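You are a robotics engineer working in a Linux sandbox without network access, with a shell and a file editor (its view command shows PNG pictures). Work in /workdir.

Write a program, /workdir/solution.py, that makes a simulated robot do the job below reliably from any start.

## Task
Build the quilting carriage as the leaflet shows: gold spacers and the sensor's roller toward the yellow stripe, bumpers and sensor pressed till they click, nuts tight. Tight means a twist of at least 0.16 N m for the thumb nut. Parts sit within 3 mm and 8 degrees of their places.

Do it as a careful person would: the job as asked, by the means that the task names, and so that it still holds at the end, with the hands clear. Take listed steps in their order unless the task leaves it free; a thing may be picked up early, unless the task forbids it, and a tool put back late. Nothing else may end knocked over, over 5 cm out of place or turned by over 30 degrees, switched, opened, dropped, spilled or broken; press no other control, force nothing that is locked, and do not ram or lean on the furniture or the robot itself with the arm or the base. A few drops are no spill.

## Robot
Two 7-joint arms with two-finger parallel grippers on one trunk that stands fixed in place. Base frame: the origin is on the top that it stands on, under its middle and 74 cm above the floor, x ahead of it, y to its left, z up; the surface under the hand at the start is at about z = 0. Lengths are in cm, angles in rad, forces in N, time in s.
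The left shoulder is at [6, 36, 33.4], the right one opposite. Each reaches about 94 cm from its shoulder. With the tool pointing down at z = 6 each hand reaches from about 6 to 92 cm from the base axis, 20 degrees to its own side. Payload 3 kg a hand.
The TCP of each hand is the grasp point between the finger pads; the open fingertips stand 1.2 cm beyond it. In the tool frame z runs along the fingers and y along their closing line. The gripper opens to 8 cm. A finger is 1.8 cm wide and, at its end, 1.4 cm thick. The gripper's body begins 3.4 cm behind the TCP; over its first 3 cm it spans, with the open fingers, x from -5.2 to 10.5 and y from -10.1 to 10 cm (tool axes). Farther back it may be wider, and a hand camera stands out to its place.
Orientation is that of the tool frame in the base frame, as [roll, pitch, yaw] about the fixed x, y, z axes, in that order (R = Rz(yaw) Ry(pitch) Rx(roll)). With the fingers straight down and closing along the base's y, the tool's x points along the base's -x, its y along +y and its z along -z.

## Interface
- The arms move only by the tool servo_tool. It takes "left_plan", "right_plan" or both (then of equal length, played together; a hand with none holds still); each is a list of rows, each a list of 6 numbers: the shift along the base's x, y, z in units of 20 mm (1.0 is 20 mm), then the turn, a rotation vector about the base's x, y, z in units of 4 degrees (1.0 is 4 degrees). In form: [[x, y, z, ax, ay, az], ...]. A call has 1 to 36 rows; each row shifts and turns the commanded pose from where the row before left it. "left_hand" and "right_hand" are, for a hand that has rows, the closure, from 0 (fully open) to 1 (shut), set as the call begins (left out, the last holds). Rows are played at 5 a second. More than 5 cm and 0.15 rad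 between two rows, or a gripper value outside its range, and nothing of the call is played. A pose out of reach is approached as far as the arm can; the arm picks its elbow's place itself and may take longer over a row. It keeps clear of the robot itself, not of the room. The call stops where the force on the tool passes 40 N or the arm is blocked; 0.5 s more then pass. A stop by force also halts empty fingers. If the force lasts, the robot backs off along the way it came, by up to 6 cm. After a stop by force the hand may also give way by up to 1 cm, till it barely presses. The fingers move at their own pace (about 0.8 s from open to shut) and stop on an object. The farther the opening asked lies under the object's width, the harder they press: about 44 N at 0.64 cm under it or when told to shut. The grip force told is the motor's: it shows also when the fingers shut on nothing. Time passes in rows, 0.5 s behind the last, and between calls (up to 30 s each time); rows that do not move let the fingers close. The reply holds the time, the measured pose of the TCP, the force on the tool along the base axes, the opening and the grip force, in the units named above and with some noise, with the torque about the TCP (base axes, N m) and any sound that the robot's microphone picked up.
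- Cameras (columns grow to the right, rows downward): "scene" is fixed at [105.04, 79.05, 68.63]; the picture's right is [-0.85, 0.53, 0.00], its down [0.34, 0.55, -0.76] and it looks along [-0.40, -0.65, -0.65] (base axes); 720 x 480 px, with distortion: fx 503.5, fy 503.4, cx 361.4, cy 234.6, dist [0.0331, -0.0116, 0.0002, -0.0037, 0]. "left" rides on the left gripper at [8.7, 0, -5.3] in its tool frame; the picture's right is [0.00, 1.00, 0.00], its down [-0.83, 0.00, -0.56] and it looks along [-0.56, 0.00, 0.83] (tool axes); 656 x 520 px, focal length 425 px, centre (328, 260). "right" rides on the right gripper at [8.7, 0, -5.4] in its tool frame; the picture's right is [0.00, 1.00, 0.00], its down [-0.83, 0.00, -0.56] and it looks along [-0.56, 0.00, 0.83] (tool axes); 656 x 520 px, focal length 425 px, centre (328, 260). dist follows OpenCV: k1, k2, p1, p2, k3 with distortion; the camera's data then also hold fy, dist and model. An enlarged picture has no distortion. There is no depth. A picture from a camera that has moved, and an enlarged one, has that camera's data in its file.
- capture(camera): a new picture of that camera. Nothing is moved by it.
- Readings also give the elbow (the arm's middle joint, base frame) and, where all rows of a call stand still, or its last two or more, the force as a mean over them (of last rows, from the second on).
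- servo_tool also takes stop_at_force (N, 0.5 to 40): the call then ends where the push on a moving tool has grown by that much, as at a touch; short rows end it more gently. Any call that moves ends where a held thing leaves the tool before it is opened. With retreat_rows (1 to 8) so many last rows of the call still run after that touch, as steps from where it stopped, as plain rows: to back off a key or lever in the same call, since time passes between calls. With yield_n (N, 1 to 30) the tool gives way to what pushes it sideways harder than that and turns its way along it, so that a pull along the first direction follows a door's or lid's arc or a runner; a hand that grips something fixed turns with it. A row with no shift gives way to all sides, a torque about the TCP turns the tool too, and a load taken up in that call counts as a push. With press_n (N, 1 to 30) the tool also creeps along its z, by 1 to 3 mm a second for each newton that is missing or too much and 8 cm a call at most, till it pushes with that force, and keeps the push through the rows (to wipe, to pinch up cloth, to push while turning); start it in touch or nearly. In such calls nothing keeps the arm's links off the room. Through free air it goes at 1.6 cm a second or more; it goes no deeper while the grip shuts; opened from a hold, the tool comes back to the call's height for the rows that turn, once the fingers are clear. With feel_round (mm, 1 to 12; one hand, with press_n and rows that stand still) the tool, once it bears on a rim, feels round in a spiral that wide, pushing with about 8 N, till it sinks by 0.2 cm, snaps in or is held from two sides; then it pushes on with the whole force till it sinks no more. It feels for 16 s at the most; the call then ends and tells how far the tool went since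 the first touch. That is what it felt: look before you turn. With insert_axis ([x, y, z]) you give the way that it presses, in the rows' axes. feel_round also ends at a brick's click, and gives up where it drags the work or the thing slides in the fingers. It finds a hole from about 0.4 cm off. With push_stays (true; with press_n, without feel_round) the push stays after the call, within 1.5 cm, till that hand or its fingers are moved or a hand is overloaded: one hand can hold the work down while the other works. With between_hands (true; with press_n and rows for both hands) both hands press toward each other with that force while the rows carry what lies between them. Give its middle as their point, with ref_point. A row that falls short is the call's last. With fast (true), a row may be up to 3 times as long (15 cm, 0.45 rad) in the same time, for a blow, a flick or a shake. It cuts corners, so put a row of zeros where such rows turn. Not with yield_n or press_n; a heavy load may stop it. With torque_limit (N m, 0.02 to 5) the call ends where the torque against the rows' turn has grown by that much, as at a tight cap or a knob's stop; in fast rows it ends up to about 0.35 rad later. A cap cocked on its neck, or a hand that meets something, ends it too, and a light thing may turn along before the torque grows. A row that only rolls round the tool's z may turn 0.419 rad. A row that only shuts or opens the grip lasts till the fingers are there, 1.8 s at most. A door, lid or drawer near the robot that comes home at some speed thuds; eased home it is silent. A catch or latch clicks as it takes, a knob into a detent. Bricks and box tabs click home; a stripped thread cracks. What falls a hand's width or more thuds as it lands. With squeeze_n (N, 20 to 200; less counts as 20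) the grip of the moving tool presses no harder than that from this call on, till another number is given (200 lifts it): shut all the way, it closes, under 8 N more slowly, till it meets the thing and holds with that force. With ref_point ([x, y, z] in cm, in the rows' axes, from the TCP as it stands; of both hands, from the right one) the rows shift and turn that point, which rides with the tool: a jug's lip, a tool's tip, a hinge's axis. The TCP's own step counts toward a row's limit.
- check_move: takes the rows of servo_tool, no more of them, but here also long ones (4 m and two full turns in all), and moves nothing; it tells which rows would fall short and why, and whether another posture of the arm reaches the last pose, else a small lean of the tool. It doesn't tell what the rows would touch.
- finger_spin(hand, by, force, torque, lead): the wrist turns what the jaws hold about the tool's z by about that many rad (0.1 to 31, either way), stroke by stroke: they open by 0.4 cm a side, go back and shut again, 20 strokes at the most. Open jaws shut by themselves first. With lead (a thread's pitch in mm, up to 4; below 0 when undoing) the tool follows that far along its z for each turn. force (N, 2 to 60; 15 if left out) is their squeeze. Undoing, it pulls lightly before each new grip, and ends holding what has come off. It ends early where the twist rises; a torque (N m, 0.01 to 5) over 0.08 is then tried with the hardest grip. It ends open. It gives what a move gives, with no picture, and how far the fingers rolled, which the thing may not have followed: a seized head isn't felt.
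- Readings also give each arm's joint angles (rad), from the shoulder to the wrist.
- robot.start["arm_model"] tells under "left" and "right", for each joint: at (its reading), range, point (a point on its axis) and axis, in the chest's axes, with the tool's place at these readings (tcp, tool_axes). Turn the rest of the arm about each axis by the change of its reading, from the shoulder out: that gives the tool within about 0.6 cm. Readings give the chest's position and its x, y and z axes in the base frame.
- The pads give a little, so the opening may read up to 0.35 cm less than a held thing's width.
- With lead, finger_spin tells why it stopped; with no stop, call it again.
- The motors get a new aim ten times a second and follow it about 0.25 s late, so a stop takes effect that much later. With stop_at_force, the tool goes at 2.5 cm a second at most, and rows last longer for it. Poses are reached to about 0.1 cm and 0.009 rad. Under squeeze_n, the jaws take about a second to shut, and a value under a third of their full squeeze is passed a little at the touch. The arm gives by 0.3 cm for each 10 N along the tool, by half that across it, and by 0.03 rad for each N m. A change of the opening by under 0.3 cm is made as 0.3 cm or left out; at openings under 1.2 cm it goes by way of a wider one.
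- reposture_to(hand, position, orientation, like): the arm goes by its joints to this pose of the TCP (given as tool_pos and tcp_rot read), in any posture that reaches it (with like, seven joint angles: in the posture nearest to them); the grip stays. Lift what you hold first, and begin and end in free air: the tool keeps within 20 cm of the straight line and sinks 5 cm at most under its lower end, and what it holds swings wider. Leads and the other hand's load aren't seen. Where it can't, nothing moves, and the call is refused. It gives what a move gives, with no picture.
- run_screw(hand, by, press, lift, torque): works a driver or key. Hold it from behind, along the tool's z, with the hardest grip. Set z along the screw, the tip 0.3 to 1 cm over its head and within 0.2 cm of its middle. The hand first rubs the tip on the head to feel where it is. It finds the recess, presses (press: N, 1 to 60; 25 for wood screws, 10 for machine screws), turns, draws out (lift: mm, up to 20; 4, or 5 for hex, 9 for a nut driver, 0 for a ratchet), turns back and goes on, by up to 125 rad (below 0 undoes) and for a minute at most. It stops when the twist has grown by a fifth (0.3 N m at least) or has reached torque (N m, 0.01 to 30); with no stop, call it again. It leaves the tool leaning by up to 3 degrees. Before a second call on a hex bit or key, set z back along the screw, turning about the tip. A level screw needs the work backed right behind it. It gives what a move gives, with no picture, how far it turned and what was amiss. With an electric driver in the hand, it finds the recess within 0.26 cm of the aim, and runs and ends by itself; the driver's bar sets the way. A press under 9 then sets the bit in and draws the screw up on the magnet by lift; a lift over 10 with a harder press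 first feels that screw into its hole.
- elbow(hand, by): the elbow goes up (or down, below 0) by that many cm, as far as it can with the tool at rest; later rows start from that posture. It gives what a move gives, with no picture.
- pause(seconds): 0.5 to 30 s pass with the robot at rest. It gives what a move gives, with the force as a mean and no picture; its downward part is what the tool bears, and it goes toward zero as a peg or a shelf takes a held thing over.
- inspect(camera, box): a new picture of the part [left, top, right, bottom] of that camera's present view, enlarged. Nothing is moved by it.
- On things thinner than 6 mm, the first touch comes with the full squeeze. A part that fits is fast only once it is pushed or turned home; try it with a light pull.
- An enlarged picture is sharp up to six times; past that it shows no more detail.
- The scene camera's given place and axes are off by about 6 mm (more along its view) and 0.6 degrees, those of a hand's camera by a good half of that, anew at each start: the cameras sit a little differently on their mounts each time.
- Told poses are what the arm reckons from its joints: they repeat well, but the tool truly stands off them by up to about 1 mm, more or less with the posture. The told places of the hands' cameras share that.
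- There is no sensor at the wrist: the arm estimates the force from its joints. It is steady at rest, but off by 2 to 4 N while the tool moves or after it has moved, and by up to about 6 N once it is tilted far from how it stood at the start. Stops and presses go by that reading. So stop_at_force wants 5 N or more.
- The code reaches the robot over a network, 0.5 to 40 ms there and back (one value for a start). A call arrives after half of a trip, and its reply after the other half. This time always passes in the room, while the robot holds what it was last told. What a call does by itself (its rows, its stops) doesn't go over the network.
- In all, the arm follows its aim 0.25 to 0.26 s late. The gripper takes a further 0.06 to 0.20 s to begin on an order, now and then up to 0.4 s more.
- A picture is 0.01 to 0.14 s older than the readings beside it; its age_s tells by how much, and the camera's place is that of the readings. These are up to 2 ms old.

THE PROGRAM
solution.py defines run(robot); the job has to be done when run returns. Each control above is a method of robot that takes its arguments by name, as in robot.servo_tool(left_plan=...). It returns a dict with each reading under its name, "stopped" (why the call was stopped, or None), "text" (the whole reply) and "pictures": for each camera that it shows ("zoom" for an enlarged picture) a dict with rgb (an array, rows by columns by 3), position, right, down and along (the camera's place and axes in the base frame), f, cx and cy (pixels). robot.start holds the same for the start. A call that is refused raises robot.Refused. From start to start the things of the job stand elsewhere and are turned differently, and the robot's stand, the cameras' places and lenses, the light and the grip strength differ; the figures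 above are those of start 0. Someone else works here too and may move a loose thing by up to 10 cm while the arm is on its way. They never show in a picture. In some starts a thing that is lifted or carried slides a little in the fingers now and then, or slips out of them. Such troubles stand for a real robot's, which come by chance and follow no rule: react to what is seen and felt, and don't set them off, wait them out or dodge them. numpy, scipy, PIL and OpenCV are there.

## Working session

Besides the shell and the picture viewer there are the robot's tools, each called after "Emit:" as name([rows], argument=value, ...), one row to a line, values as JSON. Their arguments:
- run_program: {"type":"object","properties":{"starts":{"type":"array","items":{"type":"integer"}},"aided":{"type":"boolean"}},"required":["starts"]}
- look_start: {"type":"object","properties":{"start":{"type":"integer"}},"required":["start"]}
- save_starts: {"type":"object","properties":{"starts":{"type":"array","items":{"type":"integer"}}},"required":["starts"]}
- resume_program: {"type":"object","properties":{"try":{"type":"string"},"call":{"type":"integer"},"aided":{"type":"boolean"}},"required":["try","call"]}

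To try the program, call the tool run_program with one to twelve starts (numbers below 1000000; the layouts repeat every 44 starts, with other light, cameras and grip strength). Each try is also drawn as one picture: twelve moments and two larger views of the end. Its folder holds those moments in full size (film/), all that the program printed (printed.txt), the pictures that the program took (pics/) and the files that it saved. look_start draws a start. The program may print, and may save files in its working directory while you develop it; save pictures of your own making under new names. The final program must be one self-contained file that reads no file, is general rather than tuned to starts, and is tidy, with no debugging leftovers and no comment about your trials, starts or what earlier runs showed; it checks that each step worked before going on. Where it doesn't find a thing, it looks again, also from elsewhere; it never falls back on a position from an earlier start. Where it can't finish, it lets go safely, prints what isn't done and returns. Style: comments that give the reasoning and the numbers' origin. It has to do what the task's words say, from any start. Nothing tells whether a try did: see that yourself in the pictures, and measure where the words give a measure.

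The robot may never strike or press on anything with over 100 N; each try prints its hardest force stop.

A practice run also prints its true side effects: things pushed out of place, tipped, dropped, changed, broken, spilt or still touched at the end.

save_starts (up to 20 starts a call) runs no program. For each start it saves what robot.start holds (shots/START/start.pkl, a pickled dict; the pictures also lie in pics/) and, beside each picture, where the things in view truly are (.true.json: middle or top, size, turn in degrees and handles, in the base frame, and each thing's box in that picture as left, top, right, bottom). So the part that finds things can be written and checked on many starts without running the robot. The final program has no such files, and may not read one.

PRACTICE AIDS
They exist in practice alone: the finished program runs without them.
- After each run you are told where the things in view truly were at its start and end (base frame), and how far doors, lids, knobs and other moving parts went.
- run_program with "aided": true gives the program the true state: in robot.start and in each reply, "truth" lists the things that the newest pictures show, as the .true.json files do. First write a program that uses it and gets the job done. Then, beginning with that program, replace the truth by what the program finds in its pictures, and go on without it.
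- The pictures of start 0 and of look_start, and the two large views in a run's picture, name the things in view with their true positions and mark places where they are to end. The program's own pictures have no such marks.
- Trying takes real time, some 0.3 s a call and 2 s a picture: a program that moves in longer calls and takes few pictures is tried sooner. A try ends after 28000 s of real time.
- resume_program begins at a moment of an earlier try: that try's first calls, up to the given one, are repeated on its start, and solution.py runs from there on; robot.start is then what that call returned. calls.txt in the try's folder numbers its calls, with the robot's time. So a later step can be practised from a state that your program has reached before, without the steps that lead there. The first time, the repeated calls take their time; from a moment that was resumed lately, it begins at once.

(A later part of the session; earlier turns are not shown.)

Emit:
run_program(starts=[183,227,300,301,302,303,304,306,307,311,320,328])

```text
start 183: the program ran to its end; ended at 1694 s after 890 calls; force stops 1, the hardest at 40 N; side effects: none; picture: runs/042_start183/film.png
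truly, at the start (base frame, cm): carriage plate middle [56.0, 14.0, 2.5], turned 90.0 degrees; hexagonal spacer middle [42.2, 5.0, 0.6], turned 154.0 degrees; steel washer middle [64.4, 34.5, 2.2], turned 90.0 degrees; grooved wheel middle [51.0, -21.0, 1.6], turned 90.0 degrees; hexagonal spacer middle [71.3, 13.5, 0.6], turned 57.0 degrees; grooved wheel middle [32.3, -10.5, 0.8], turned 154.0 degrees; steel washer middle [58.8, 34.5, 2.2], turned 90.0 degrees; round spacer middle [41.8, 16.9, 0.6], turned -50.0 degrees; steel washer middle [53.2, 34.5, 2.2], turned 90.0 degrees; grooved wheel middle [71.8, -3.5, 0.8], turned 148.0 degrees; round spacer middle [40.0, 10.0, 0.6], turned 134.0 degrees; grooved wheel middle [67.8, -12.6, 1.6], turned 133.0 degrees; steel washer middle [47.6, 34.5, 2.2], turned 90.0 degrees; thumb nut middle [42.1, 33.8, 0.8], turned 137.0 degrees; stitch sensor middle [50.9, 47.3, 2.2], turned 90.0 degrees; thumb nut middle [58.8, 40.3, 2.0], turned 90.0 degrees
truly, at the end (base frame, cm): carriage plate middle [55.4, 14.2, 2.5], turned 89.0 degrees; steel washer middle [60.8, 6.7, 4.0], turned 99.0 degrees; grooved wheel middle [49.8, 6.8, 3.0], turned 89.0 degrees; grooved wheel middle [50.0, 21.8, 3.0], turned 136.0 degrees; steel washer middle [61.0, 21.6, 4.0], turned 87.0 degrees; steel washer middle [49.8, 6.8, 4.0], turned 66.0 degrees; grooved wheel middle [61.0, 21.6, 3.0], turned 147.0 degrees; grooved wheel middle [60.8, 6.7, 3.0], turned 135.0 degrees; steel washer middle [50.0, 21.8, 4.0], turned 91.0 degrees; thumb nut middle [60.8, 6.6, 5.0], turned -75.0 degrees; stitch sensor middle [56.5, 14.2, 2.0], turned 90.0 degrees; thumb nut middle [61.0, 21.6, 5.0], turned 74.0 degrees; thumb nut middle [50.0, 21.8,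 5.0], turned 149.0 degrees; rubber bumper middle [55.6, 25.8, 1.6], turned 124.0 degrees; thumb nut middle [49.8, 6.8, 5.0], turned -1.0 degrees; rubber bumper middle [55.2, 2.6, 1.6], turned 104.0 degrees
fitted: sensor at (0, 0) on the plate
fitted: bumper at (0, -11.6) on the plate
fitted: bumper at (0, 11.6) on the plate
fitted: gold spacer at (5.5, 7.5) on the plate
trouble: a part slipped out of the fingers
fitted: gold spacer at (5.5, -7.5) on the plate
trouble: a part slipped out of the fingers
trouble: the round spacer at (-5.5, 7.5) on the plate does not sit right
fitted: round spacer at (-5.5, 7.5) on the plate
fitted: round spacer at (-5.5, -7.5) on the plate
fitted: wheel at (5.5, 7.5) on the plate
fitted: wheel at (5.5, -7.5) on the plate
fitted: wheel at (-5.5, 7.5) on the plate
fitted: wheel at (-5.5, -7.5) on the plate
fitted: washer at (5.5, 7.5) on the plate
fitted: washer at (5.5, -7.5) on the plate
fitted: washer at (-5.5, 7.5) on the plate
fitted: washer at (-5.5, -7.5) on the plate
fitted: thumb nut at (5.5, 7.5) on the plate
fitted: thumb nut at (5.5, -7.5) on the plate
fitted: thumb nut at (-5.5, 7.5) on the plate
fitted: thumb nut at (-5.5, -7.5) on the plate
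the carriage is built

start 227: the program ran to its end; ended at 1534 s after 805 calls; force stops 0; side effects: none; picture: runs/042_start227/film.png
truly, at the start (base frame, cm): carriage plate middle [56.0, 14.0, 2.5], turned 90.0 degrees; hexagonal spacer middle [42.2, 5.0, 0.6], turned 153.0 degrees; steel washer middle [64.4, 34.5, 2.2], turned 90.0 degrees; grooved wheel middle [51.0, -21.0, 1.6], turned 90.0 degrees; hexagonal spacer middle [71.3, 13.5, 0.6], turned 57.0 degrees; grooved wheel middle [32.2, -10.5, 0.8], turned 154.0 degrees; steel washer middle [58.8, 34.5, 2.2], turned 90.0 degrees; round spacer middle [41.8, 16.9, 0.6], turned -50.0 degrees; steel washer middle [53.2, 34.5, 2.2], turned 90.0 degrees; grooved wheel middle [71.8, -3.5, 0.8], turned 148.0 degrees; round spacer middle [40.0, 9.9, 0.6], turned 134.0 degrees; grooved wheel middle [67.8, -12.6, 1.6], turned 133.0 degrees; steel washer middle [47.6, 34.5, 2.2], turned 90.0 degrees; thumb nut middle [42.1, 33.8, 0.8], turned 137.0 degrees; stitch sensor middle [50.9, 47.3, 2.2], turned 90.0 degrees; thumb nut middle [58.8, 40.3, 2.0], turned 90.0 degrees
truly, at the end (base frame, cm): carriage plate middle [55.0, 14.3, 2.5], turned 90.0 degrees; steel washer middle [60.5, 21.8, 4.0], turned 84.0 degrees; grooved wheel middle [49.5, 6.8, 3.0], turned 90.0 degrees; grooved wheel middle [49.5, 21.8, 3.0], turned 158.0 degrees; steel washer middle [60.4, 6.8, 4.0], turned 93.0 degrees; steel washer middle [49.5, 21.8, 4.0], turned 91.0 degrees; grooved wheel middle [60.5, 21.8, 3.0], turned 150.0 degrees; grooved wheel middle [60.4, 6.8, 3.0], turned 140.0 degrees; steel washer middle [49.5, 6.8, 4.0], turned 92.0 degrees; thumb nut middle [60.4, 6.8, 5.0], turned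 -60.0 degrees; stitch sensor middle [56.1, 14.3, 2.0], turned 91.0 degrees; thumb nut middle [60.5, 21.8, 5.0], turned 90.0 degrees; thumb nut middle [49.5, 21.8, 5.0], turned -151.0 degrees; rubber bumper middle [55.0, 25.9, 1.6], turned 107.0 degrees; thumb nut middle [49.4, 6.8, 5.0], turned 30.0 degrees; rubber bumper middle [54.9, 2.7, 1.6], turned 90.0 degrees
fitted: sensor at (0, 0) on the plate
fitted: bumper at (0, -11.6) on the plate
fitted: bumper at (0, 11.6) on the plate
fitted: gold spacer at (5.5, 7.5) on the plate
fitted: gold spacer at (5.5, -7.5) on the plate
trouble: a part slipped out of the fingers
fitted: round spacer at (-5.5, 7.5) on the plate
fitted: round spacer at (-5.5, -7.5) on the plate
fitted: wheel at (5.5, 7.5) on the plate
fitted: wheel at (5.5, -7.5) on the plate
fitted: wheel at (-5.5, 7.5) on the plate
fitted: wheel at (-5.5, -7.5) on the plate
fitted: washer at (5.5, 7.5) on the plate
fitted: washer at (5.5, -7.5) on the plate
fitted: washer at (-5.5, 7.5) on the plate
fitted: washer at (-5.5, -7.5) on the plate
fitted: thumb nut at (5.5, 7.5) on the plate
fitted: thumb nut at (5.5, -7.5) on the plate
fitted: thumb nut at (-5.5, 7.5) on the plate
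fitted: thumb nut at (-5.5, -7.5) on the plate
the carriage is built

start 300: the program ran to its end; ended at 1555 s after 725 calls; force stops 0; side effects: none; picture: runs/042_start300/film.png
truly, at the start (base frame, cm): carriage plate middle [56.1, 14.9, 2.5], turned 92.0 degrees; hexagonal spacer middle [68.9, 2.3, 0.6], turned 143.0 degrees; steel washer middle [64.4, 34.5, 2.2], turned 90.0 degrees; grooved wheel middle [51.0, -21.0, 1.6], turned 90.0 degrees; hexagonal spacer middle [46.4, -6.9, 1.4], turned -60.0 degrees; grooved wheel middle [71.5, -12.6, 0.8], turned -24.0 degrees; steel washer middle [58.8, 34.5, 2.2], turned 90.0 degrees; round spacer middle [42.1, 12.6, 0.6], turned 63.0 degrees; steel washer middle [53.2, 34.5, 2.2], turned 90.0 degrees; grooved wheel middle [54.0, -5.2, 1.6], turned 77.0 degrees; round spacer middle [71.1, 21.8, 0.6], turned 50.0 degrees; grooved wheel middle [65.0, -32.0, 0.8], turned -28.0 degrees; steel washer middle [47.6, 34.5, 2.2], turned 90.0 degrees; thumb nut middle [42.7, 45.6, 0.8], turned -28.0 degrees; stitch sensor middle [50.9, 47.3, 2.2], turned 90.0 degrees; thumb nut middle [58.8, 40.3, 2.0], turned 90.0 degrees
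truly, at the end (base frame, cm): carriage plate middle [55.1, 15.3, 2.5], turned 91.0 degrees; steel washer middle [60.7, 7.9, 4.0], turned 95.0 degrees; grooved wheel middle [49.5, 22.7, 3.0], turned 90.0 degrees; grooved wheel middle [60.7, 7.9, 3.0], turned -25.0 degrees; steel washer middle [60.4, 22.9, 4.0], turned 91.0 degrees; steel washer middle [49.5, 22.7, 4.0], turned 90.0 degrees; grooved wheel middle [60.4, 22.9, 3.0], turned 76.0 degrees; grooved wheel middle [49.8, 7.7, 3.0], turned -29.0 degrees; steel washer middle [49.8, 7.7, 4.0], turned 97.0 degrees; thumb nut middle [60.8, 7.9, 5.0], turned -29.0 degrees; stitch sensor middle [56.2, 15.3, 2.0], turned 91.0 degrees; thumb nut middle [49.8, 7.7, 5.0], turned 73.0 degrees; thumb nut middle [49.5, 22.7, 5.0], turned 119.0 degrees; rubber bumper middle [55.3, 3.7, 1.6], turned 105.0 degrees; thumb nut middle [60.5, 22.9, 5.0], turned 24.0 degrees; rubber bumper middle [54.9, 26.9, 1.6], turned 105.0 degrees
fitted: sensor at (0, 0) on the plate
fitted: bumper at (0, -11.6) on the plate
fitted: bumper at (0, 11.6) on the plate
fitted: gold spacer at (5.5, 7.5) on the plate
fitted: gold spacer at (5.5, -7.5) on the plate
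fitted: round spacer at (-5.5, 7.5) on the plate
fitted: round spacer at (-5.5, -7.5) on the plate
fitted: wheel at (5.5, 7.5) on the plate
fitted: wheel at (5.5, -7.5) on the plate
fitted: wheel at (-5.5, 7.5) on the plate
fitted: wheel at (-5.5, -7.5) on the plate
fitted: washer at (5.5, 7.5) on the plate
fitted: washer at (5.5, -7.5) on the plate
fitted: washer at (-5.5, 7.5) on the plate
fitted: washer at (-5.5, -7.5) on the plate
fitted: thumb nut at (5.5, 7.5) on the plate
fitted: thumb nut at (5.5, -7.5) on the plate
fitted: thumb nut at (-5.5, 7.5) on the plate
fitted: thumb nut at (-5.5, -7.5) on the plate
the carriage is built

start 301: the program ran to its end; ended at 493 s after 379 calls; force stops 0; side effects: none; picture: runs/042_start301/film.png
truly, at the start (base frame, cm): carriage plate middle [55.5, 14.2, 2.5], turned 93.0 degrees; hexagonal spacer middle [67.1, -28.8, 0.6], turned -125.0 degrees; steel washer middle [64.4, 34.5, 2.2], turned 90.0 degrees; grooved wheel middle [51.0, -21.0, 1.6], turned 90.0 degrees; hexagonal spacer middle [53.6, -31.1, 0.6], turned -15.0 degrees; grooved wheel middle [72.0, 1.4, 0.8], turned -4.0 degrees; steel washer middle [58.8, 34.5, 2.2], turned 90.0 degrees; round spacer middle [41.8, -15.1, 0.6], turned 44.0 degrees; steel washer middle [53.2, 34.5, 2.2], turned 90.0 degrees; grooved wheel middle [69.2, -20.1, 1.3], turned 149.0 degrees; round spacer middle [43.8, 3.8, 0.6], turned -85.0 degrees; grooved wheel middle [33.9, -24.5, 0.8], turned -89.0 degrees; steel washer middle [47.6, 34.5, 2.2], turned 90.0 degrees; thumb nut middle [70.3, 25.1, 0.8], turned 153.0 degrees; stitch sensor middle [50.9, 47.3, 2.2], turned 90.0 degrees; thumb nut middle [58.8, 40.3, 2.0], turned 90.0 degrees
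truly, at the end (base frame, cm): carriage plate middle [55.4, 14.2, 2.5], turned 93.0 degrees; hexagonal spacer middle [60.6, 22.0, 1.6], turned -120.0 degrees; steel washer middle [64.4, 34.5, 2.2], turned 90.0 degrees; grooved wheel middle [51.0, -21.0, 1.6], turned 90.0 degrees; hexagonal spacer middle [61.3, 7.0, 1.6], turned -15.0 degrees; grooved wheel middle [72.0, 1.4, 0.8], turned -4.0 degrees; steel washer middle [58.8, 34.5, 2.2], turned 90.0 degrees; round spacer middle [49.6, 21.5, 1.6], turned 44.0 degrees; steel washer middle [53.2, 34.5, 2.2], turned 90.0 degrees; grooved wheel middle [69.2, -20.1, 1.3], turned 149.0 degrees; round spacer middle [43.8, 3.8, 0.6], turned -85.0 degrees; grooved wheel middle [33.9, -24.5, 0.8], turned -89.0 degrees; steel washer middle [47.6, 34.5, 2.2], turned 90.0 degrees; thumb nut middle [70.3, 25.1, 0.8], turned 153.0 degrees; stitch sensor middle [56.5, 14.3, 2.0], turned 93.0 degrees; thumb nut middle [58.8, 40.3, 2.0], turned 90.0 degrees
fitted: sensor at (0, 0) on the plate
fitted: bumper at (0, -11.6) on the plate
fitted: bumper at (0, 11.6) on the plate
fitted: gold spacer at (5.5, 7.5) on the plate
fitted: gold spacer at (5.5, -7.5) on the plate
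trouble: the fingers cannot get at a round spacer
fitted: round spacer at (-5.5, 7.5) on the plate
trouble: the fingers cannot get at a round spacer
trouble: the fingers cannot get at a round spacer
trouble: no hand camera gets a view of the place
trouble: no hand camera gets a view of the place
trouble: no hand camera gets a view of the place
trouble: no hand camera gets a view of the place
trouble: no hand camera gets a view of the place
trouble: no hand camera gets a view of the place
trouble: no hand camera gets a view of the place
trouble: no hand camera gets a view of the place
not done: round spacer at (-5.5, -7.5) on the plate; wheel at (5.5, 7.5) on the plate; wheel at (5.5, -7.5) on the plate; wheel at (-5.5, 7.5) on the plate; wheel at (-5.5, -7.5) on the plate; washer at (5.5, 7.5) on the plate; washer at (5.5, -7.5) on the plate; washer at (-5.5, 7.5) on the plate; washer at (-5.5, -7.5) on the plate; thumb nut at (5.5, 7.5) on the plate; thumb nut at (5.5, -7.5) on the plate; thumb nut at (-5.5, 7.5) on the plate; thumb nut at (-5.5, -7.5) on the plate

start 302: the program ran to its end; ended at 1455 s after 700 calls; force stops 0; side effects: none; picture: runs/042_start302/film.png
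truly, at the start (base frame, cm): carriage plate middle [55.5, 13.5, 2.5], turned 89.0 degrees; hexagonal spacer middle [71.7, 11.4, 0.6], turned -108.0 degrees; steel washer middle [64.4, 34.5, 2.2], turned 90.0 degrees; grooved wheel middle [51.0, -21.0, 1.6], turned 90.0 degrees; hexagonal spacer middle [74.8, 18.4, 0.6], turned 81.0 degrees; grooved wheel middle [51.7, -30.2, 0.8], turned 15.0 degrees; steel washer middle [58.8, 34.5, 2.2], turned 90.0 degrees; round spacer middle [42.1, 7.9, 0.6], turned 160.0 degrees; steel washer middle [53.2, 34.5, 2.2], turned 90.0 degrees; grooved wheel middle [48.1, -13.3, 1.6], turned 100.0 degrees; round spacer middle [70.4, -1.6, 0.6], turned 129.0 degrees; grooved wheel middle [72.2, -8.2, 0.8], turned 79.0 degrees; steel washer middle [47.6, 34.5, 2.2], turned 90.0 degrees; thumb nut middle [43.1, 41.5, 0.8], turned 26.0 degrees; stitch sensor middle [50.9, 47.3, 2.2], turned 90.0 degrees; thumb nut middle [58.8, 40.3, 2.0], turned 90.0 degrees
truly, at the end (base frame, cm): carriage plate middle [55.1, 13.7, 2.5], turned 88.0 degrees; steel washer middle [60.3, 6.1, 4.0], turned 95.0 degrees; grooved wheel middle [49.9, 21.4, 3.0], turned 90.0 degrees; grooved wheel middle [49.4, 6.4, 3.0], turned 15.0 degrees; steel washer middle [49.4, 6.4, 4.0], turned 90.0 degrees; grooved wheel middle [60.3, 6.1, 3.0], turned 100.0 degrees; grooved wheel middle [60.9, 21.0, 3.0], turned 94.0 degrees; steel washer middle [49.9, 21.3, 4.0], turned 81.0 degrees; thumb nut middle [49.3, 6.4, 5.0], turned -169.0 degrees; stitch sensor middle [56.2, 13.7, 2.0], turned 88.0 degrees; thumb nut middle [60.3, 6.0, 5.0], turned -136.0 degrees; thumb nut middle [49.9, 21.4, 5.0], turned -150.0 degrees; rubber bumper middle [55.5, 25.3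, 1.6], turned 128.0 degrees; thumb nut middle [60.9, 21.0, 5.0], turned 45.0 degrees; rubber bumper middle [54.7, 2.1, 1.6], turned 129.0 degrees; nut rack board middle [56.1, 41.5, 1.2], turned 90.0 degrees
fitted: sensor at (0, 0) on the plate
fitted: bumper at (0, -11.6) on the plate
fitted: bumper at (0, 11.6) on the plate
fitted: gold spacer at (5.5, 7.5) on the plate
fitted: gold spacer at (5.5, -7.5) on the plate
fitted: round spacer at (-5.5, 7.5) on the plate
fitted: round spacer at (-5.5, -7.5) on the plate
fitted: wheel at (5.5, 7.5) on the plate
fitted: wheel at (5.5, -7.5) on the plate
fitted: wheel at (-5.5, 7.5) on the plate
fitted: wheel at (-5.5, -7.5) on the plate
fitted: washer at (5.5, 7.5) on the plate
fitted: washer at (5.5, -7.5) on the plate
fitted: washer at (-5.5, 7.5) on the plate
fitted: washer at (-5.5, -7.5) on the plate
fitted: thumb nut at (5.5, 7.5) on the plate
fitted: thumb nut at (5.5, -7.5) on the plate
fitted: thumb nut at (-5.5, 7.5) on the plate
fitted: thumb nut at (-5.5, -7.5) on the plate
the carriage is built

start 303: the program ran to its end; ended at 1435 s after 681 calls; force stops 0; side effects: none; picture: runs/042_start303/film.png
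truly, at the start (base frame, cm): carriage plate middle [57.2, 15.5, 2.5], turned 94.0 degrees; hexagonal spacer middle [70.7, -24.7, 0.6], turned 23.0 degrees; steel washer middle [64.4, 34.5, 2.2], turned 90.0 degrees; grooved wheel middle [50.5, -20.4, 1.6], turned 90.0 degrees; hexagonal spacer middle [69.3, 19.5, 0.6], turned -77.0 degrees; grooved wheel middle [71.6, -8.2, 0.8], turned -74.0 degrees; steel washer middle [58.8, 34.5, 2.2], turned 90.0 degrees; round spacer middle [59.2, -12.7, 1.4], turned 30.0 degrees; steel washer middle [53.2, 34.5, 2.2], turned 90.0 degrees; grooved wheel middle [49.0, -12.0, 1.6], turned 31.0 degrees; round spacer middle [42.3, 17.8, 0.6], turned -36.0 degrees; grooved wheel middle [72.2, 6.8, 0.8], turned -21.0 degrees; steel washer middle [47.6, 34.5, 2.2], turned 90.0 degrees; thumb nut middle [44.0, 25.1, 0.8], turned -27.0 degrees; stitch sensor middle [50.9, 47.3, 2.2], turned 90.0 degrees; thumb nut middle [58.8, 40.3, 2.0], turned 90.0 degrees
truly, at the end (base frame, cm): carriage plate middle [56.1, 15.6, 2.5], turned 93.0 degrees; steel washer middle [61.1, 23.4, 4.0], turned 83.0 degrees; grooved wheel middle [51.1, 7.8, 3.0], turned 90.0 degrees; grooved wheel middle [62.0, 8.4, 3.0], turned -74.0 degrees; steel washer middle [62.0, 8.4, 4.0], turned 91.0 degrees; steel washer middle [50.2, 22.8, 4.0], turned 95.0 degrees; grooved wheel middle [50.2, 22.8, 3.0], turned 31.0 degrees; grooved wheel middle [61.2, 23.4, 3.0], turned -22.0 degrees; steel washer middle [51.1, 7.8, 4.0], turned 90.0 degrees; thumb nut middle [62.0, 8.4, 5.0], turned 38.0 degrees; stitch sensor middle [57.2, 15.7, 2.0], turned 93.0 degrees; thumb nut middle [61.2, 23.4, 5.0], turned 90.0 degrees; thumb nut middle [50.2, 22.8, 5.0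], turned -165.0 degrees; rubber bumper middle [55.5, 27.2, 1.6], turned 85.0 degrees; thumb nut middle [51.0, 7.8, 5.0], turned -119.0 degrees; rubber bumper middle [56.8, 4.0, 1.6], turned 30.0 degrees
fitted: sensor at (0, 0) on the plate
fitted: bumper at (0, -11.6) on the plate
fitted: bumper at (0, 11.6) on the plate
fitted: gold spacer at (5.5, 7.5) on the plate
fitted: gold spacer at (5.5, -7.5) on the plate
fitted: round spacer at (-5.5, 7.5) on the plate
fitted: round spacer at (-5.5, -7.5) on the plate
fitted: wheel at (5.5, 7.5) on the plate
fitted: wheel at (5.5, -7.5) on the plate
fitted: wheel at (-5.5, 7.5) on the plate
fitted: wheel at (-5.5, -7.5) on the plate
fitted: washer at (5.5, 7.5) on the plate
fitted: washer at (5.5, -7.5) on the plate
fitted: washer at (-5.5, 7.5) on the plate
fitted: washer at (-5.5, -7.5) on the plate
fitted: thumb nut at (5.5, 7.5) on the plate
fitted: thumb nut at (5.5, -7.5) on the plate
fitted: thumb nut at (-5.5, 7.5) on the plate
fitted: thumb nut at (-5.5, -7.5) on the plate
the carriage is built

start 304: the program ran to its end; ended at 1468 s after 711 calls; force stops 1, the hardest at 40 N; side effects: none; picture: runs/042_start304/film.png
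truly, at the start (base frame, cm): carriage plate middle [55.2, 15.6, 2.5], turned 91.0 degrees; hexagonal spacer middle [46.4, -31.6, 0.6], turned 156.0 degrees; steel washer middle [64.4, 34.5, 2.2], turned 90.0 degrees; grooved wheel middle [50.7, -20.1, 1.6], turned 89.0 degrees; hexagonal spacer middle [70.3, 19.3, 0.6], turned 2.0 degrees; grooved wheel middle [36.0, -16.5, 0.8], turned 131.0 degrees; steel washer middle [58.8, 34.5, 2.2], turned 90.0 degrees; round spacer middle [63.2, -10.4, 1.4], turned -170.0 degrees; steel washer middle [53.2, 34.5, 2.2], turned 90.0 degrees; grooved wheel middle [50.2, -12.8, 1.6], turned 144.0 degrees; round spacer middle [72.0, -16.7, 0.6], turned 88.0 degrees; grooved wheel middle [70.2, 3.2, 0.8], turned 116.0 degrees; steel washer middle [47.6, 34.5, 2.2], turned 90.0 degrees; thumb nut middle [69.4, 40.3, 0.8], turned -142.0 degrees; stitch sensor middle [50.9, 47.3, 2.2], turned 90.0 degrees; thumb nut middle [58.8, 40.3, 2.0], turned 90.0 degrees
truly, at the end (base frame, cm): carriage plate middle [54.4, 15.7, 2.5], turned 90.0 degrees; steel washer middle [60.0, 8.3, 4.0], turned 91.0 degrees; grooved wheel middle [48.9, 23.2, 3.0], turned 89.0 degrees; grooved wheel middle [49.0, 8.2, 3.0], turned 132.0 degrees; steel washer middle [59.9, 23.3, 4.0], turned 89.0 degrees; steel washer middle [49.0, 8.2, 4.0], turned 87.0 degrees; grooved wheel middle [59.9, 8.3, 3.0], turned 144.0 degrees; grooved wheel middle [59.9, 23.2, 3.0], turned 116.0 degrees; steel washer middle [48.9, 23.2, 4.0], turned 89.0 degrees; thumb nut middle [49.0, 8.2, 5.0], turned -142.0 degrees; stitch sensor middle [55.5, 15.7, 2.0], turned 90.0 degrees; thumb nut middle [60.0, 8.3, 5.0], turned -136.0 degrees; thumb nut middle [48.9, 23.2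, 5.0], turned -151.0 degrees; rubber bumper middle [54.5, 4.1, 1.6], turned 149.0 degrees; thumb nut middle [59.9, 23.3, 5.0], turned 139.0 degrees; rubber bumper middle [54.4, 27.3, 1.6], turned 128.0 degrees
fitted: sensor at (0, 0) on the plate
trouble: a bumper's stem missed the holder's hole
fitted: bumper at (0, -11.6) on the plate
fitted: bumper at (0, 11.6) on the plate
fitted: gold spacer at (5.5, 7.5) on the plate
fitted: gold spacer at (5.5, -7.5) on the plate
fitted: round spacer at (-5.5, 7.5) on the plate
fitted: round spacer at (-5.5, -7.5) on the plate
fitted: wheel at (5.5, 7.5) on the plate
fitted: wheel at (5.5, -7.5) on the plate
fitted: wheel at (-5.5, 7.5) on the plate
fitted: wheel at (-5.5, -7.5) on the plate
fitted: washer at (5.5, 7.5) on the plate
fitted: washer at (5.5, -7.5) on the plate
fitted: washer at (-5.5, 7.5) on the plate
fitted: washer at (-5.5, -7.5) on the plate
fitted: thumb nut at (5.5, 7.5) on the plate
fitted: thumb nut at (5.5, -7.5) on the plate
fitted: thumb nut at (-5.5, 7.5) on the plate
fitted: thumb nut at (-5.5, -7.5) on the plate
the carriage is built

start 306: the program ran to its end; ended at 1544 s after 767 calls; force stops 1, the hardest at 47 N; side effects: none; picture: runs/042_start306/film.png
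truly, at the start (base frame, cm): carriage plate middle [44.5, -1.3, 2.5], turned 37.0 degrees; hexagonal spacer middle [41.0, -27.1, 0.6], turned -37.0 degrees; steel washer middle [62.9, 7.1, 2.2], turned 45.0 degrees; grooved wheel middle [14.1, -22.6, 1.6], turned 45.0 degrees; hexagonal spacer middle [27.4, -13.2, 1.4], turned 82.0 degrees; grooved wheel middle [19.9, -43.3, 0.8], turned -30.0 degrees; steel washer middle [58.9, 11.1, 2.2], turned 45.0 degrees; round spacer middle [33.7, 7.9, 0.6], turned -83.0 degrees; steel washer middle [54.9, 15.1, 2.2], turned 45.0 degrees; grooved wheel middle [28.6, -21.6, 1.6], turned -154.0 degrees; round spacer middle [33.9, -33.6, 0.6], turned -177.0 degrees; grooved wheel middle [16.6, -8.8, 1.3], turned -112.0 degrees; steel washer middle [51.0, 19.0, 2.2], turned 45.0 degrees; thumb nut middle [72.0, 24.0, 0.8], turned 49.0 degrees; stitch sensor middle [62.4, 25.7, 2.2], turned 45.0 degrees; thumb nut middle [63.0, 15.2, 2.0], turned 45.0 degrees
truly, at the end (base frame, cm): carriage plate middle [44.2, -0.6, 2.5], turned 37.0 degrees; steel washer middle [53.4, -0.4, 4.0], turned 52.0 degrees; grooved wheel middle [46.8, 8.3, 3.0], turned 45.0 degrees; grooved wheel middle [34.9, -0.8, 3.0], turned -16.0 degrees; steel washer middle [41.6, -9.5, 4.0], turned 44.0 degrees; steel washer middle [46.8, 8.3, 4.0], turned 45.0 degrees; grooved wheel middle [53.4, -0.4, 3.0], turned -153.0 degrees; grooved wheel middle [41.5, -9.5, 3.0], turned -121.0 degrees; steel washer middle [34.9, -0.8, 4.0], turned 44.0 degrees; thumb nut middle [34.9, -0.8, 5.0], turned 155.0 degrees; stitch sensor middle [44.8, -1.5, 2.0], turned 37.0 degrees; thumb nut middle [53.5, -0.4, 5.0], turned 45.0 degrees; thumb nut middle [41.5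, -9.5, 5.0], turned 119.0 degrees; rubber bumper middle [34.9, -7.6, 1.6], turned -91.0 degrees; thumb nut middle [46.8, 8.3, 5.0], turned 90.0 degrees; rubber bumper middle [53.4, 6.4, 1.6], turned 87.0 degrees
one place was left out of the tour: no hand camera gets a view of the place
fitted: sensor at (0, 0) on the plate
fitted: bumper at (0, -11.6) on the plate
fitted: bumper at (0, 11.6) on the plate
fitted: gold spacer at (5.5, 7.5) on the plate
fitted: gold spacer at (5.5, -7.5) on the plate
fitted: round spacer at (-5.5, 7.5) on the plate
fitted: round spacer at (-5.5, -7.5) on the plate
fitted: wheel at (5.5, 7.5) on the plate
trouble: a part slipped out of the fingers
fitted: wheel at (5.5, -7.5) on the plate
fitted: wheel at (-5.5, 7.5) on the plate
fitted: wheel at (-5.5, -7.5) on the plate
fitted: washer at (5.5, 7.5) on the plate
fitted: washer at (5.5, -7.5) on the plate
fitted: washer at (-5.5, 7.5) on the plate
fitted: washer at (-5.5, -7.5) on the plate
fitted: thumb nut at (5.5, 7.5) on the plate
fitted: thumb nut at (5.5, -7.5) on the plate
fitted: thumb nut at (-5.5, 7.5) on the plate
fitted: thumb nut at (-5.5, -7.5) on the plate
the carriage is built

start 307: the program ran to its end; ended at 1540 s after 786 calls; force stops 1, the hardest at 44 N; side effects: none; picture: runs/042_start307/film.png
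truly, at the start (base frame, cm): carriage plate middle [56.0, 14.6, 2.5], turned 98.0 degrees; hexagonal spacer middle [70.8, 9.8, 0.6], turned -89.0 degrees; steel washer middle [64.4, 34.5, 2.2], turned 90.0 degrees; grooved wheel middle [51.0, -21.0, 1.6], turned 90.0 degrees; hexagonal spacer middle [40.8, -1.5, 0.6], turned 65.0 degrees; grooved wheel middle [40.4, -28.6, 0.8], turned -96.0 degrees; steel washer middle [58.8, 34.5, 2.2], turned 90.0 degrees; round spacer middle [47.0, -32.6, 0.6], turned 98.0 degrees; steel washer middle [53.2, 34.5, 2.2], turned 90.0 degrees; grooved wheel middle [71.9, -4.6, 0.8], turned 133.0 degrees; round spacer middle [50.4, -8.0, 1.4], turned -93.0 degrees; grooved wheel middle [68.5, -19.4, 1.4], turned -2.0 degrees; steel washer middle [47.6, 34.5, 2.2], turned 90.0 degrees; thumb nut middle [41.1, 51.1, 0.8], turned 46.0 degrees; stitch sensor middle [50.9, 47.3, 2.2], turned 90.0 degrees; thumb nut middle [58.8, 40.3, 2.0], turned 90.0 degrees
truly, at the end (base frame, cm): carriage plate middle [55.3, 14.8, 2.5], turned 98.0 degrees; steel washer middle [61.7, 8.2, 4.0], turned 96.0 degrees; grooved wheel middle [48.7, 21.4, 3.0], turned 90.0 degrees; grooved wheel middle [50.9, 6.6, 3.0], turned -97.0 degrees; steel washer middle [59.6, 22.9, 4.0], turned 89.0 degrees; steel washer middle [50.9, 6.6, 4.0], turned 88.0 degrees; grooved wheel middle [59.6, 23.0, 3.0], turned 132.0 degrees; grooved wheel middle [61.8, 8.1, 3.0], turned -2.0 degrees; steel washer middle [48.7, 21.4, 4.0], turned 85.0 degrees; thumb nut middle [50.9, 6.6, 5.0], turned 89.0 degrees; stitch sensor middle [56.3, 15.0, 2.0], turned 99.0 degrees; thumb nut middle [59.6, 23.0, 5.0], turned 135.0 degrees; thumb nut middle [61.8, 8.2, 5.0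], turned -150.0 degrees; rubber bumper middle [53.6, 26.3, 1.6], turned 105.0 degrees; thumb nut middle [48.7, 21.4, 5.0], turned -14.0 degrees; rubber bumper middle [56.9, 3.3, 1.6], turned 89.0 degrees
fitted: sensor at (0, 0) on the plate
fitted: bumper at (0, -11.6) on the plate
fitted: bumper at (0, 11.6) on the plate
fitted: gold spacer at (5.5, 7.5) on the plate
trouble: a gold spacer has been moved
fitted: gold spacer at (5.5, -7.5) on the plate
fitted: round spacer at (-5.5, 7.5) on the plate
fitted: round spacer at (-5.5, -7.5) on the plate
fitted: wheel at (5.5, 7.5) on the plate
fitted: wheel at (5.5, -7.5) on the plate
fitted: wheel at (-5.5, 7.5) on the plate
fitted: wheel at (-5.5, -7.5) on the plate
fitted: washer at (5.5, 7.5) on the plate
fitted: washer at (5.5, -7.5) on the plate
fitted: washer at (-5.5, 7.5) on the plate
fitted: washer at (-5.5, -7.5) on the plate
fitted: thumb nut at (5.5, 7.5) on the plate
fitted: thumb nut at (5.5, -7.5) on the plate
trouble: a thumb nut did not go onto its stud
fitted: thumb nut at (-5.5, 7.5) on the plate
fitted: thumb nut at (-5.5, -7.5) on the plate
the carriage is built

start 311: the program ran to its end; ended at 1738 s after 925 calls; force stops 0; side effects: none; picture: runs/042_start311/film.png
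truly, at the start (base frame, cm): carriage plate middle [57.6, 15.5, 2.5], turned 94.0 degrees; hexagonal spacer middle [71.5, -14.4, 0.6], turned -147.0 degrees; steel washer middle [64.4, 34.5, 2.2], turned 90.0 degrees; grooved wheel middle [51.0, -21.0, 1.6], turned 90.0 degrees; hexagonal spacer middle [35.2, -18.3, 0.6], turned -44.0 degrees; grooved wheel middle [72.4, 3.1, 0.8], turned -43.0 degrees; steel washer middle [58.8, 34.5, 2.2], turned 90.0 degrees; round spacer middle [74.9, -3.8, 0.6], turned 87.0 degrees; steel washer middle [53.2, 34.5, 2.2], turned 90.0 degrees; grooved wheel middle [58.5, -4.8, 1.6], turned -139.0 degrees; round spacer middle [42.7, 23.1, 0.6], turned 96.0 degrees; grooved wheel middle [47.2, -13.0, 1.6], turned -162.0 degrees; steel washer middle [47.6, 34.5, 2.2], turned 90.0 degrees; thumb nut middle [43.4, 31.2, 1.1], turned 12.0 degrees; stitch sensor middle [50.9, 47.3, 2.2], turned 90.0 degrees; thumb nut middle [58.8, 40.3, 2.0], turned 90.0 degrees
truly, at the end (base frame, cm): carriage plate middle [56.7, 15.6, 2.5], turned 94.0 degrees; grooved wheel middle [61.7, 23.4, 3.0], turned 91.0 degrees; grooved wheel middle [62.7, 8.5, 3.0], turned -43.0 degrees; steel washer middle [62.6, 8.5, 4.0], turned 92.0 degrees; steel washer middle [50.7, 22.7, 4.0], turned 90.0 degrees; grooved wheel middle [50.7, 22.7, 3.0], turned -147.0 degrees; grooved wheel middle [51.7, 7.8, 3.0], turned -163.0 degrees; steel washer middle [51.7, 7.8, 4.0], turned 90.0 degrees; thumb nut middle [62.7, 8.5, 5.0], turned 164.0 degrees; stitch sensor middle [57.8, 15.7, 2.0], turned 94.0 degrees; thumb nut middle [61.7, 23.5, 5.0], turned 103.0 degrees; thumb nut middle [50.7, 22.7, 5.0], turned -147.0 degrees; rubber bumper middle [57.5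, 4.1, 1.6], turned 133.0 degrees; thumb nut middle [51.7, 7.8, 5.0], turned -107.0 degrees; rubber bumper middle [55.9, 27.2, 1.6], turned 176.0 degrees; nut rack board middle [55.9, 41.5, 1.2], turned 90.0 degrees
fitted: sensor at (0, 0) on the plate
fitted: bumper at (0, -11.6) on the plate
fitted: bumper at (0, 11.6) on the plate
fitted: gold spacer at (5.5, 7.5) on the plate
trouble: a part slipped out of the fingers
trouble: a gold spacer has been moved
fitted: gold spacer at (5.5, -7.5) on the plate
fitted: round spacer at (-5.5, 7.5) on the plate
fitted: round spacer at (-5.5, -7.5) on the plate
fitted: wheel at (5.5, 7.5) on the plate
fitted: wheel at (5.5, -7.5) on the plate
trouble: a part slipped out of the fingers
fitted: wheel at (-5.5, 7.5) on the plate
fitted: wheel at (-5.5, -7.5) on the plate
fitted: washer at (5.5, 7.5) on the plate
fitted: washer at (5.5, -7.5) on the plate
fitted: washer at (-5.5, 7.5) on the plate
fitted: washer at (-5.5, -7.5) on the plate
fitted: thumb nut at (5.5, 7.5) on the plate
fitted: thumb nut at (5.5, -7.5) on the plate
fitted: thumb nut at (-5.5, 7.5) on the plate
fitted: thumb nut at (-5.5, -7.5) on the plate
the carriage is built

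start 320: the program ran to its end; ended at 1462 s after 699 calls; force stops 0; side effects: none; picture: runs/042_start320/film.png
truly, at the start (base frame, cm): carriage plate middle [57.0, 13.0, 2.5], turned 87.0 degrees; hexagonal spacer middle [66.6, -17.7, 1.4], turned -60.0 degrees; steel washer middle [64.4, 34.5, 2.2], turned 90.0 degrees; grooved wheel middle [51.0, -21.0, 1.6], turned 90.0 degrees; hexagonal spacer middle [71.9, 8.4, 0.6], turned 83.0 degrees; grooved wheel middle [62.8, -5.1, 1.6], turned 64.0 degrees; steel washer middle [58.8, 34.5, 2.2], turned 90.0 degrees; round spacer middle [72.6, -12.3, 0.6], turned -134.0 degrees; steel washer middle [53.2, 34.5, 2.2], turned 90.0 degrees; grooved wheel middle [61.3, -29.4, 0.8], turned 144.0 degrees; round spacer middle [33.8, -24.8, 0.6], turned 159.0 degrees; grooved wheel middle [42.6, -17.1, 1.2], turned 179.0 degrees; steel washer middle [47.6, 34.5, 2.2], turned 90.0 degrees; thumb nut middle [47.0, 53.2, 0.8], turned -145.0 degrees; stitch sensor middle [50.9, 47.3, 2.2], turned 90.0 degrees; thumb nut middle [58.8, 40.3, 2.0], turned 90.0 degrees
truly, at the end (base frame, cm): carriage plate middle [56.0, 13.2, 2.5], turned 86.0 degrees; grooved wheel middle [61.0, 5.4, 3.0], turned 89.0 degrees; grooved wheel middle [62.0, 20.3, 3.0], turned 63.0 degrees; steel washer middle [61.0, 5.4, 4.0], turned 89.0 degrees; steel washer middle [51.0, 21.1, 4.0], turned 93.0 degrees; grooved wheel middle [50.0, 6.1, 3.0], turned 143.0 degrees; grooved wheel middle [51.0, 21.1, 3.0], turned 168.0 degrees; steel washer middle [50.0, 6.1, 4.0], turned 88.0 degrees; thumb nut middle [62.0, 20.4, 5.0], turned -41.0 degrees; stitch sensor middle [57.1, 13.2, 2.0], turned 87.0 degrees;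 thumb nut middle [61.0, 5.4, 5.0], turned -135.0 degrees; thumb nut middle [51.0, 21.1, 5.0], turned -151.0 degrees; rubber bumper middle [55.3, 1.7, 1.6], turned 135.0 degrees; thumb nut middle [50.0, 6.1, 5.0], turned -61.0 degrees; rubber bumper middle [56.8, 24.8, 1.6], turned 105.0 degrees; nut rack board middle [56.0, 41.5, 1.2], turned 90.0 degrees
fitted: sensor at (0, 0) on the plate
fitted: bumper at (0, -11.6) on the plate
fitted: bumper at (0, 11.6) on the plate
fitted: gold spacer at (5.5, 7.5) on the plate
fitted: gold spacer at (5.5, -7.5) on the plate
fitted: round spacer at (-5.5, 7.5) on the plate
fitted: round spacer at (-5.5, -7.5) on the plate
fitted: wheel at (5.5, 7.5) on the plate
fitted: wheel at (5.5, -7.5) on the plate
fitted: wheel at (-5.5, 7.5) on the plate
fitted: wheel at (-5.5, -7.5) on the plate
fitted: washer at (5.5, 7.5) on the plate
fitted: washer at (5.5, -7.5) on the plate
fitted: washer at (-5.5, 7.5) on the plate
fitted: washer at (-5.5, -7.5) on the plate
fitted: thumb nut at (5.5, 7.5) on the plate
fitted: thumb nut at (5.5, -7.5) on the plate
fitted: thumb nut at (-5.5, 7.5) on the plate
fitted: thumb nut at (-5.5, -7.5) on the plate
the carriage is built

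start 328: the program ran to its end; ended at 1597 s after 821 calls; force stops 0; side effects: none; picture: runs/042_start328/film.png
truly, at the start (base frame, cm): carriage plate middle [56.0, 14.0, 2.5], turned 90.0 degrees; hexagonal spacer middle [42.0, 2.9, 0.6], turned 111.0 degrees; steel washer middle [64.4, 34.5, 2.2], turned 90.0 degrees; grooved wheel middle [51.0, -21.0, 1.6], turned 90.0 degrees; hexagonal spacer middle [43.9, -19.2, 1.1], turned 0.0 degrees; grooved wheel middle [53.4, -3.6, 1.6], turned -100.0 degrees; steel washer middle [58.8, 34.5, 2.2], turned 90.0 degrees; round spacer middle [41.5, 21.5, 0.6], turned 100.0 degrees; steel washer middle [53.2, 34.5, 2.2], turned 90.0 degrees; grooved wheel middle [72.8, -10.7, 0.8], turned 6.0 degrees; grooved wheel middle [72.5, 16.6, 0.8], turned -151.0 degrees; steel washer middle [47.6, 34.5, 2.2], turned 90.0 degrees; thumb nut middle [69.5, 30.1, 0.8], turned -13.0 degrees; stitch sensor middle [50.9, 47.3, 2.2], turned 90.0 degrees; thumb nut middle [58.8, 40.3, 2.0], turned 90.0 degrees; thumb nut middle [53.2, 40.3, 2.0], turned 90.0 degrees
truly, at the end (base frame, cm): carriage plate middle [55.3, 14.4, 2.5], turned 90.0 degrees; steel washer middle [60.7, 6.9, 4.0], turned 92.0 degrees; grooved wheel middle [49.8, 6.9, 3.0], turned 89.0 degrees; grooved wheel middle [60.7, 6.9, 3.0], turned -100.0 degrees; grooved wheel middle [49.8, 21.9, 3.0], turned 6.0 degrees; grooved wheel middle [60.8, 21.8, 3.0], turned -150.0 degrees; steel washer middle [49.8, 6.9, 4.0], turned 89.0 degrees; thumb nut middle [60.8, 21.9, 5.0], turned -13.0 degrees; stitch sensor middle [56.4, 14.4, 2.0], turned 90.0 degrees; thumb nut middle [49.7, 6.9, 5.0], turned -166.0 degrees; thumb nut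 middle [49.8, 21.9, 5.0], turned -136.0 degrees; rubber bumper middle [55.2, 2.8, 1.6], turned 59.0 degrees; thumb nut middle [60.7, 6.9, 5.0], turned -75.0 degrees; rubber bumper middle [55.3, 26.0, 1.6], turned 89.0 degrees; nut rack board middle [55.9, 41.4, 1.2], turned 90.0 degrees; yellow t-shirt middle [17.9, 72.2, -0.1], its own corners (two of the hem, then the upper outer ends) [[41.0, 55.8, 0.2], [41.0, 89.2, 0.2], [6.6, 90.4, -8.7], [6.4, 47.3, 0.3]], the middle of its top edge [-2.4, 72.5, 0.2], 100% lying open
fitted: sensor at (0, 0) on the plate
trouble: a bumper's stem missed the holder's hole
fitted: bumper at (0, -11.6) on the plate
fitted: bumper at (0, 11.6) on the plate
fitted: gold spacer at (5.5, 7.5) on the plate
fitted: gold spacer at (5.5, -7.5) on the plate
fitted: round spacer at (-5.5, 7.5) on the plate
fitted: round spacer at (-5.5, -7.5) on the plate
fitted: wheel at (5.5, 7.5) on the plate
fitted: wheel at (5.5, -7.5) on the plate
fitted: wheel at (-5.5, 7.5) on the plate
fitted: wheel at (-5.5, -7.5) on the plate
fitted: washer at (5.5, 7.5) on the plate
fitted: washer at (5.5, -7.5) on the plate
fitted: washer at (-5.5, 7.5) on the plate
fitted: washer at (-5.5, -7.5) on the plate
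fitted: thumb nut at (5.5, 7.5) on the plate
fitted: thumb nut at (5.5, -7.5) on the plate
fitted: thumb nut at (-5.5, 7.5) on the plate
fitted: thumb nut at (-5.5, -7.5) on the plate
the carriage is built
```

```bash
cd /workdir; tail -n 150 runs/042_start301/calls.txt | awk '{printf "%s:%s:%s ", $1,$2,$4} END{print ""}'; ls runs/042_start301 runs/042_start301/film; ls runs/042_start301/pics | tr '\n' ' '
```

```text
230:283.4:check_move 231:286.3:servo_tool 232:289.4:servo_tool 233:290.3:servo_tool 234:291.6:servo_tool 235:292.8:servo_tool 236:292.9:check_move 237:294.2:servo_tool 238:294.2:inspect 239:294.7:check_move 240:299.3:servo_tool 241:299.3:check_move 242:305.4:servo_tool 243:305.4:check_move 244:305.4:inspect 245:307.2:servo_tool 246:308.1:servo_tool 247:309.9:servo_tool 248:310.8:servo_tool 249:312.1:servo_tool 250:313.4:servo_tool 251:313.5:check_move 252:317.2:servo_tool 253:317.2:inspect 254:318.6:servo_tool 255:319.5:servo_tool 256:320.4:servo_tool 257:322.8:servo_tool 258:325.1:servo_tool 259:326.0:servo_tool 260:327.3:servo_tool 261:328.4:servo_tool 262:328.4:inspect 263:328.8:check_move 264:333.1:servo_tool 265:333.1:check_move 266:336.4:servo_tool 267:336.4:inspect 268:337.0:check_move 269:339.1:servo_tool 270:339.1:check_move 271:339.1:inspect 272:340.9:servo_tool 273:341.8:servo_tool 274:343.6:servo_tool 275:344.5:servo_tool 276:345.8:servo_tool 277:347.1:servo_tool 278:347.2:check_move 279:351.1:servo_tool 280:351.1:inspect 281:352.5:servo_tool 282:353.4:servo_tool 283:354.4:servo_tool 284:356.7:servo_tool 285:357.7:servo_tool 286:358.6:servo_tool 287:359.9:servo_tool 288:361.1:servo_tool 289:361.1:inspect 290:361.5:check_move 291:363.4:servo_tool 292:363.4:inspect 293:366.8:check_move 294:372.1:servo_tool 295:372.2:check_move 296:376.2:servo_tool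 297:376.2:inspect 298:377.1:check_move 299:378.5:servo_tool 300:378.5:check_move 301:378.5:inspect 302:380.1:servo_tool 303:381.0:servo_tool 304:382.8:servo_tool 305:383.9:servo_tool 306:385.2:servo_tool 307:386.5:servo_tool 308:386.5:check_move 309:389.1:servo_tool 310:392.2:servo_tool 311:393.1:servo_tool 312:394.4:servo_tool 313:395.5:servo_tool 314:395.6:check_move 315:396.8:servo_tool 316:396.8:inspect 317:397.2:check_move 318:398.5:servo_tool 319:398.5:check_move 320:398.5:inspect 321:400.1:servo_tool 322:401.0:servo_tool 323:402.7:servo_tool 324:403.8:servo_tool 325:405.2:servo_tool 326:406.5:servo_tool 327:406.5:check_move 328:410.1:servo_tool 329:410.1:inspect 330:411.6:servo_tool 331:412.5:servo_tool 332:413.4:servo_tool 333:415.7:servo_tool 334:418.1:servo_tool 335:419.0:servo_tool 336:420.3:servo_tool 337:421.4:servo_tool 338:421.4:inspect 339:421.7:check_move 340:424.0:servo_tool 341:424.1:inspect 342:427.4:check_move 343:432.5:servo_tool 344:432.6:check_move 345:437.3:servo_tool 346:437.3:inspect 347:440.6:check_move 348:445.3:servo_tool 349:445.4:check_move 350:449.7:servo_tool 351:449.7:inspect 352:450.0:check_move 353:451.4:servo_tool 354:451.4:inspect 355:451.8:check_move 356:458.7:servo_tool 357:458.7:inspect 358:459.3:check_move 359:465.3:servo_tool 360:470.1:reposture_to 361:470.3:check_move 362:478.0:servo_tool 363:478.0:inspect 364:479.0:servo_tool 365:479.0:inspect 366:480.1:servo_tool 367:480.1:inspect 368:481.1:servo_tool 369:481.1:inspect 370:482.2:servo_tool 371:482.2:inspect 372:483.2:servo_tool 373:483.2:inspect 374:484.2:servo_tool 375:484.3:inspect 376:485.3:servo_tool 377:485.3:inspect 378:485.6:check_move 379:493.4:servo_tool 
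runs/042_start301:
calls.txt
film
film.png
pics
printed.txt
solution.py

runs/042_start301/film:
00_0s.png
01_28s.png
02_53s.png
03_73s.png
04_104s.png
05_132s.png
06_172s.png
07_215s.png
08_273s.png
09_323s.png
10_401s.png
11_493s.png
000_left.json 000_left.png 000_right.json 000_right.png 000_scene.json 000_scene.png 005_right.json 005_right.png 009_right.json 009_right.png 013_right.json 013_right.png 016_right.json 016_right.png 020_right.json 020_right.png 026_left.json 026_left.png 030_left.json 030_left.png 033_left.json 033_left.png 038_left.json 038_left.png 042_left.json 042_left.png 045_left.json 045_left.png 049_left.json 049_left.png 053_left.json 053_left.png 056_left.json 056_left.png 059_left.json 059_left.png 063_left.json 063_left.png 066_left.json 066_left.png 072_right.json 072_right.png 076_right.json 076_right.png 079_right.json 079_right.png 085_left.json 085_left.png 089_zoom.json 089_zoom.png 090_zoom.json 090_zoom.png 095_zoom.json 095_zoom.png 106_zoom.json 106_zoom.png 116_zoom.json 116_zoom.png 119_zoom.json 119_zoom.png 124_zoom.json 124_zoom.png 141_zoom.json 141_zoom.png 146_zoom.json 146_zoom.png 157_zoom.json 157_zoom.png 168_zoom.json 168_zoom.png 172_zoom.json 172_zoom.png 182_zoom.json 182_zoom.png 192_zoom.json 192_zoom.png 196_zoom.json 196_zoom.png 200_zoom.json 200_zoom.png 210_zoom.json 210_zoom.png 220_zoom.json 220_zoom.png 225_zoom.json 225_zoom.png 234_zoom.json 234_zoom.png 244_zoom.json 244_zoom.png 250_zoom.json 250_zoom.png 254_zoom.json 254_zoom.png 270_zoom.json 270_zoom.png 277_zoom.json 277_zoom.png 286_zoom.json 286_zoom.png 296_zoom.json 296_zoom.png 301_zoom.json 301_zoom.png 305_zoom.json 305_zoom.png 315_zoom.json 315_zoom.png 325_zoom.json 325_zoom.png 328_zoom.json 328_zoom.png 333_zoom.json 333_zoom.png 337_zoom.json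 337_zoom.png 353_zoom.json 353_zoom.png 357_zoom.json 357_zoom.png 367_zoom.json 367_zoom.png 376_zoom.json 376_zoom.png 380_zoom.json 380_zoom.png 385_zoom.json 385_zoom.png 391_zoom.json 391_zoom.png 394_zoom.json 394_zoom.png 397_zoom.json 397_zoom.png 404_zoom.json 404_zoom.png 406_zoom.json 406_zoom.png 408_zoom.json 408_zoom.png 410_zoom.json 410_zoom.png 412_zoom.json 412_zoom.png 414_zoom.json 414_zoom.png 416_zoom.json 416_zoom.png 418_zoom.json 418_zoom.png 
```

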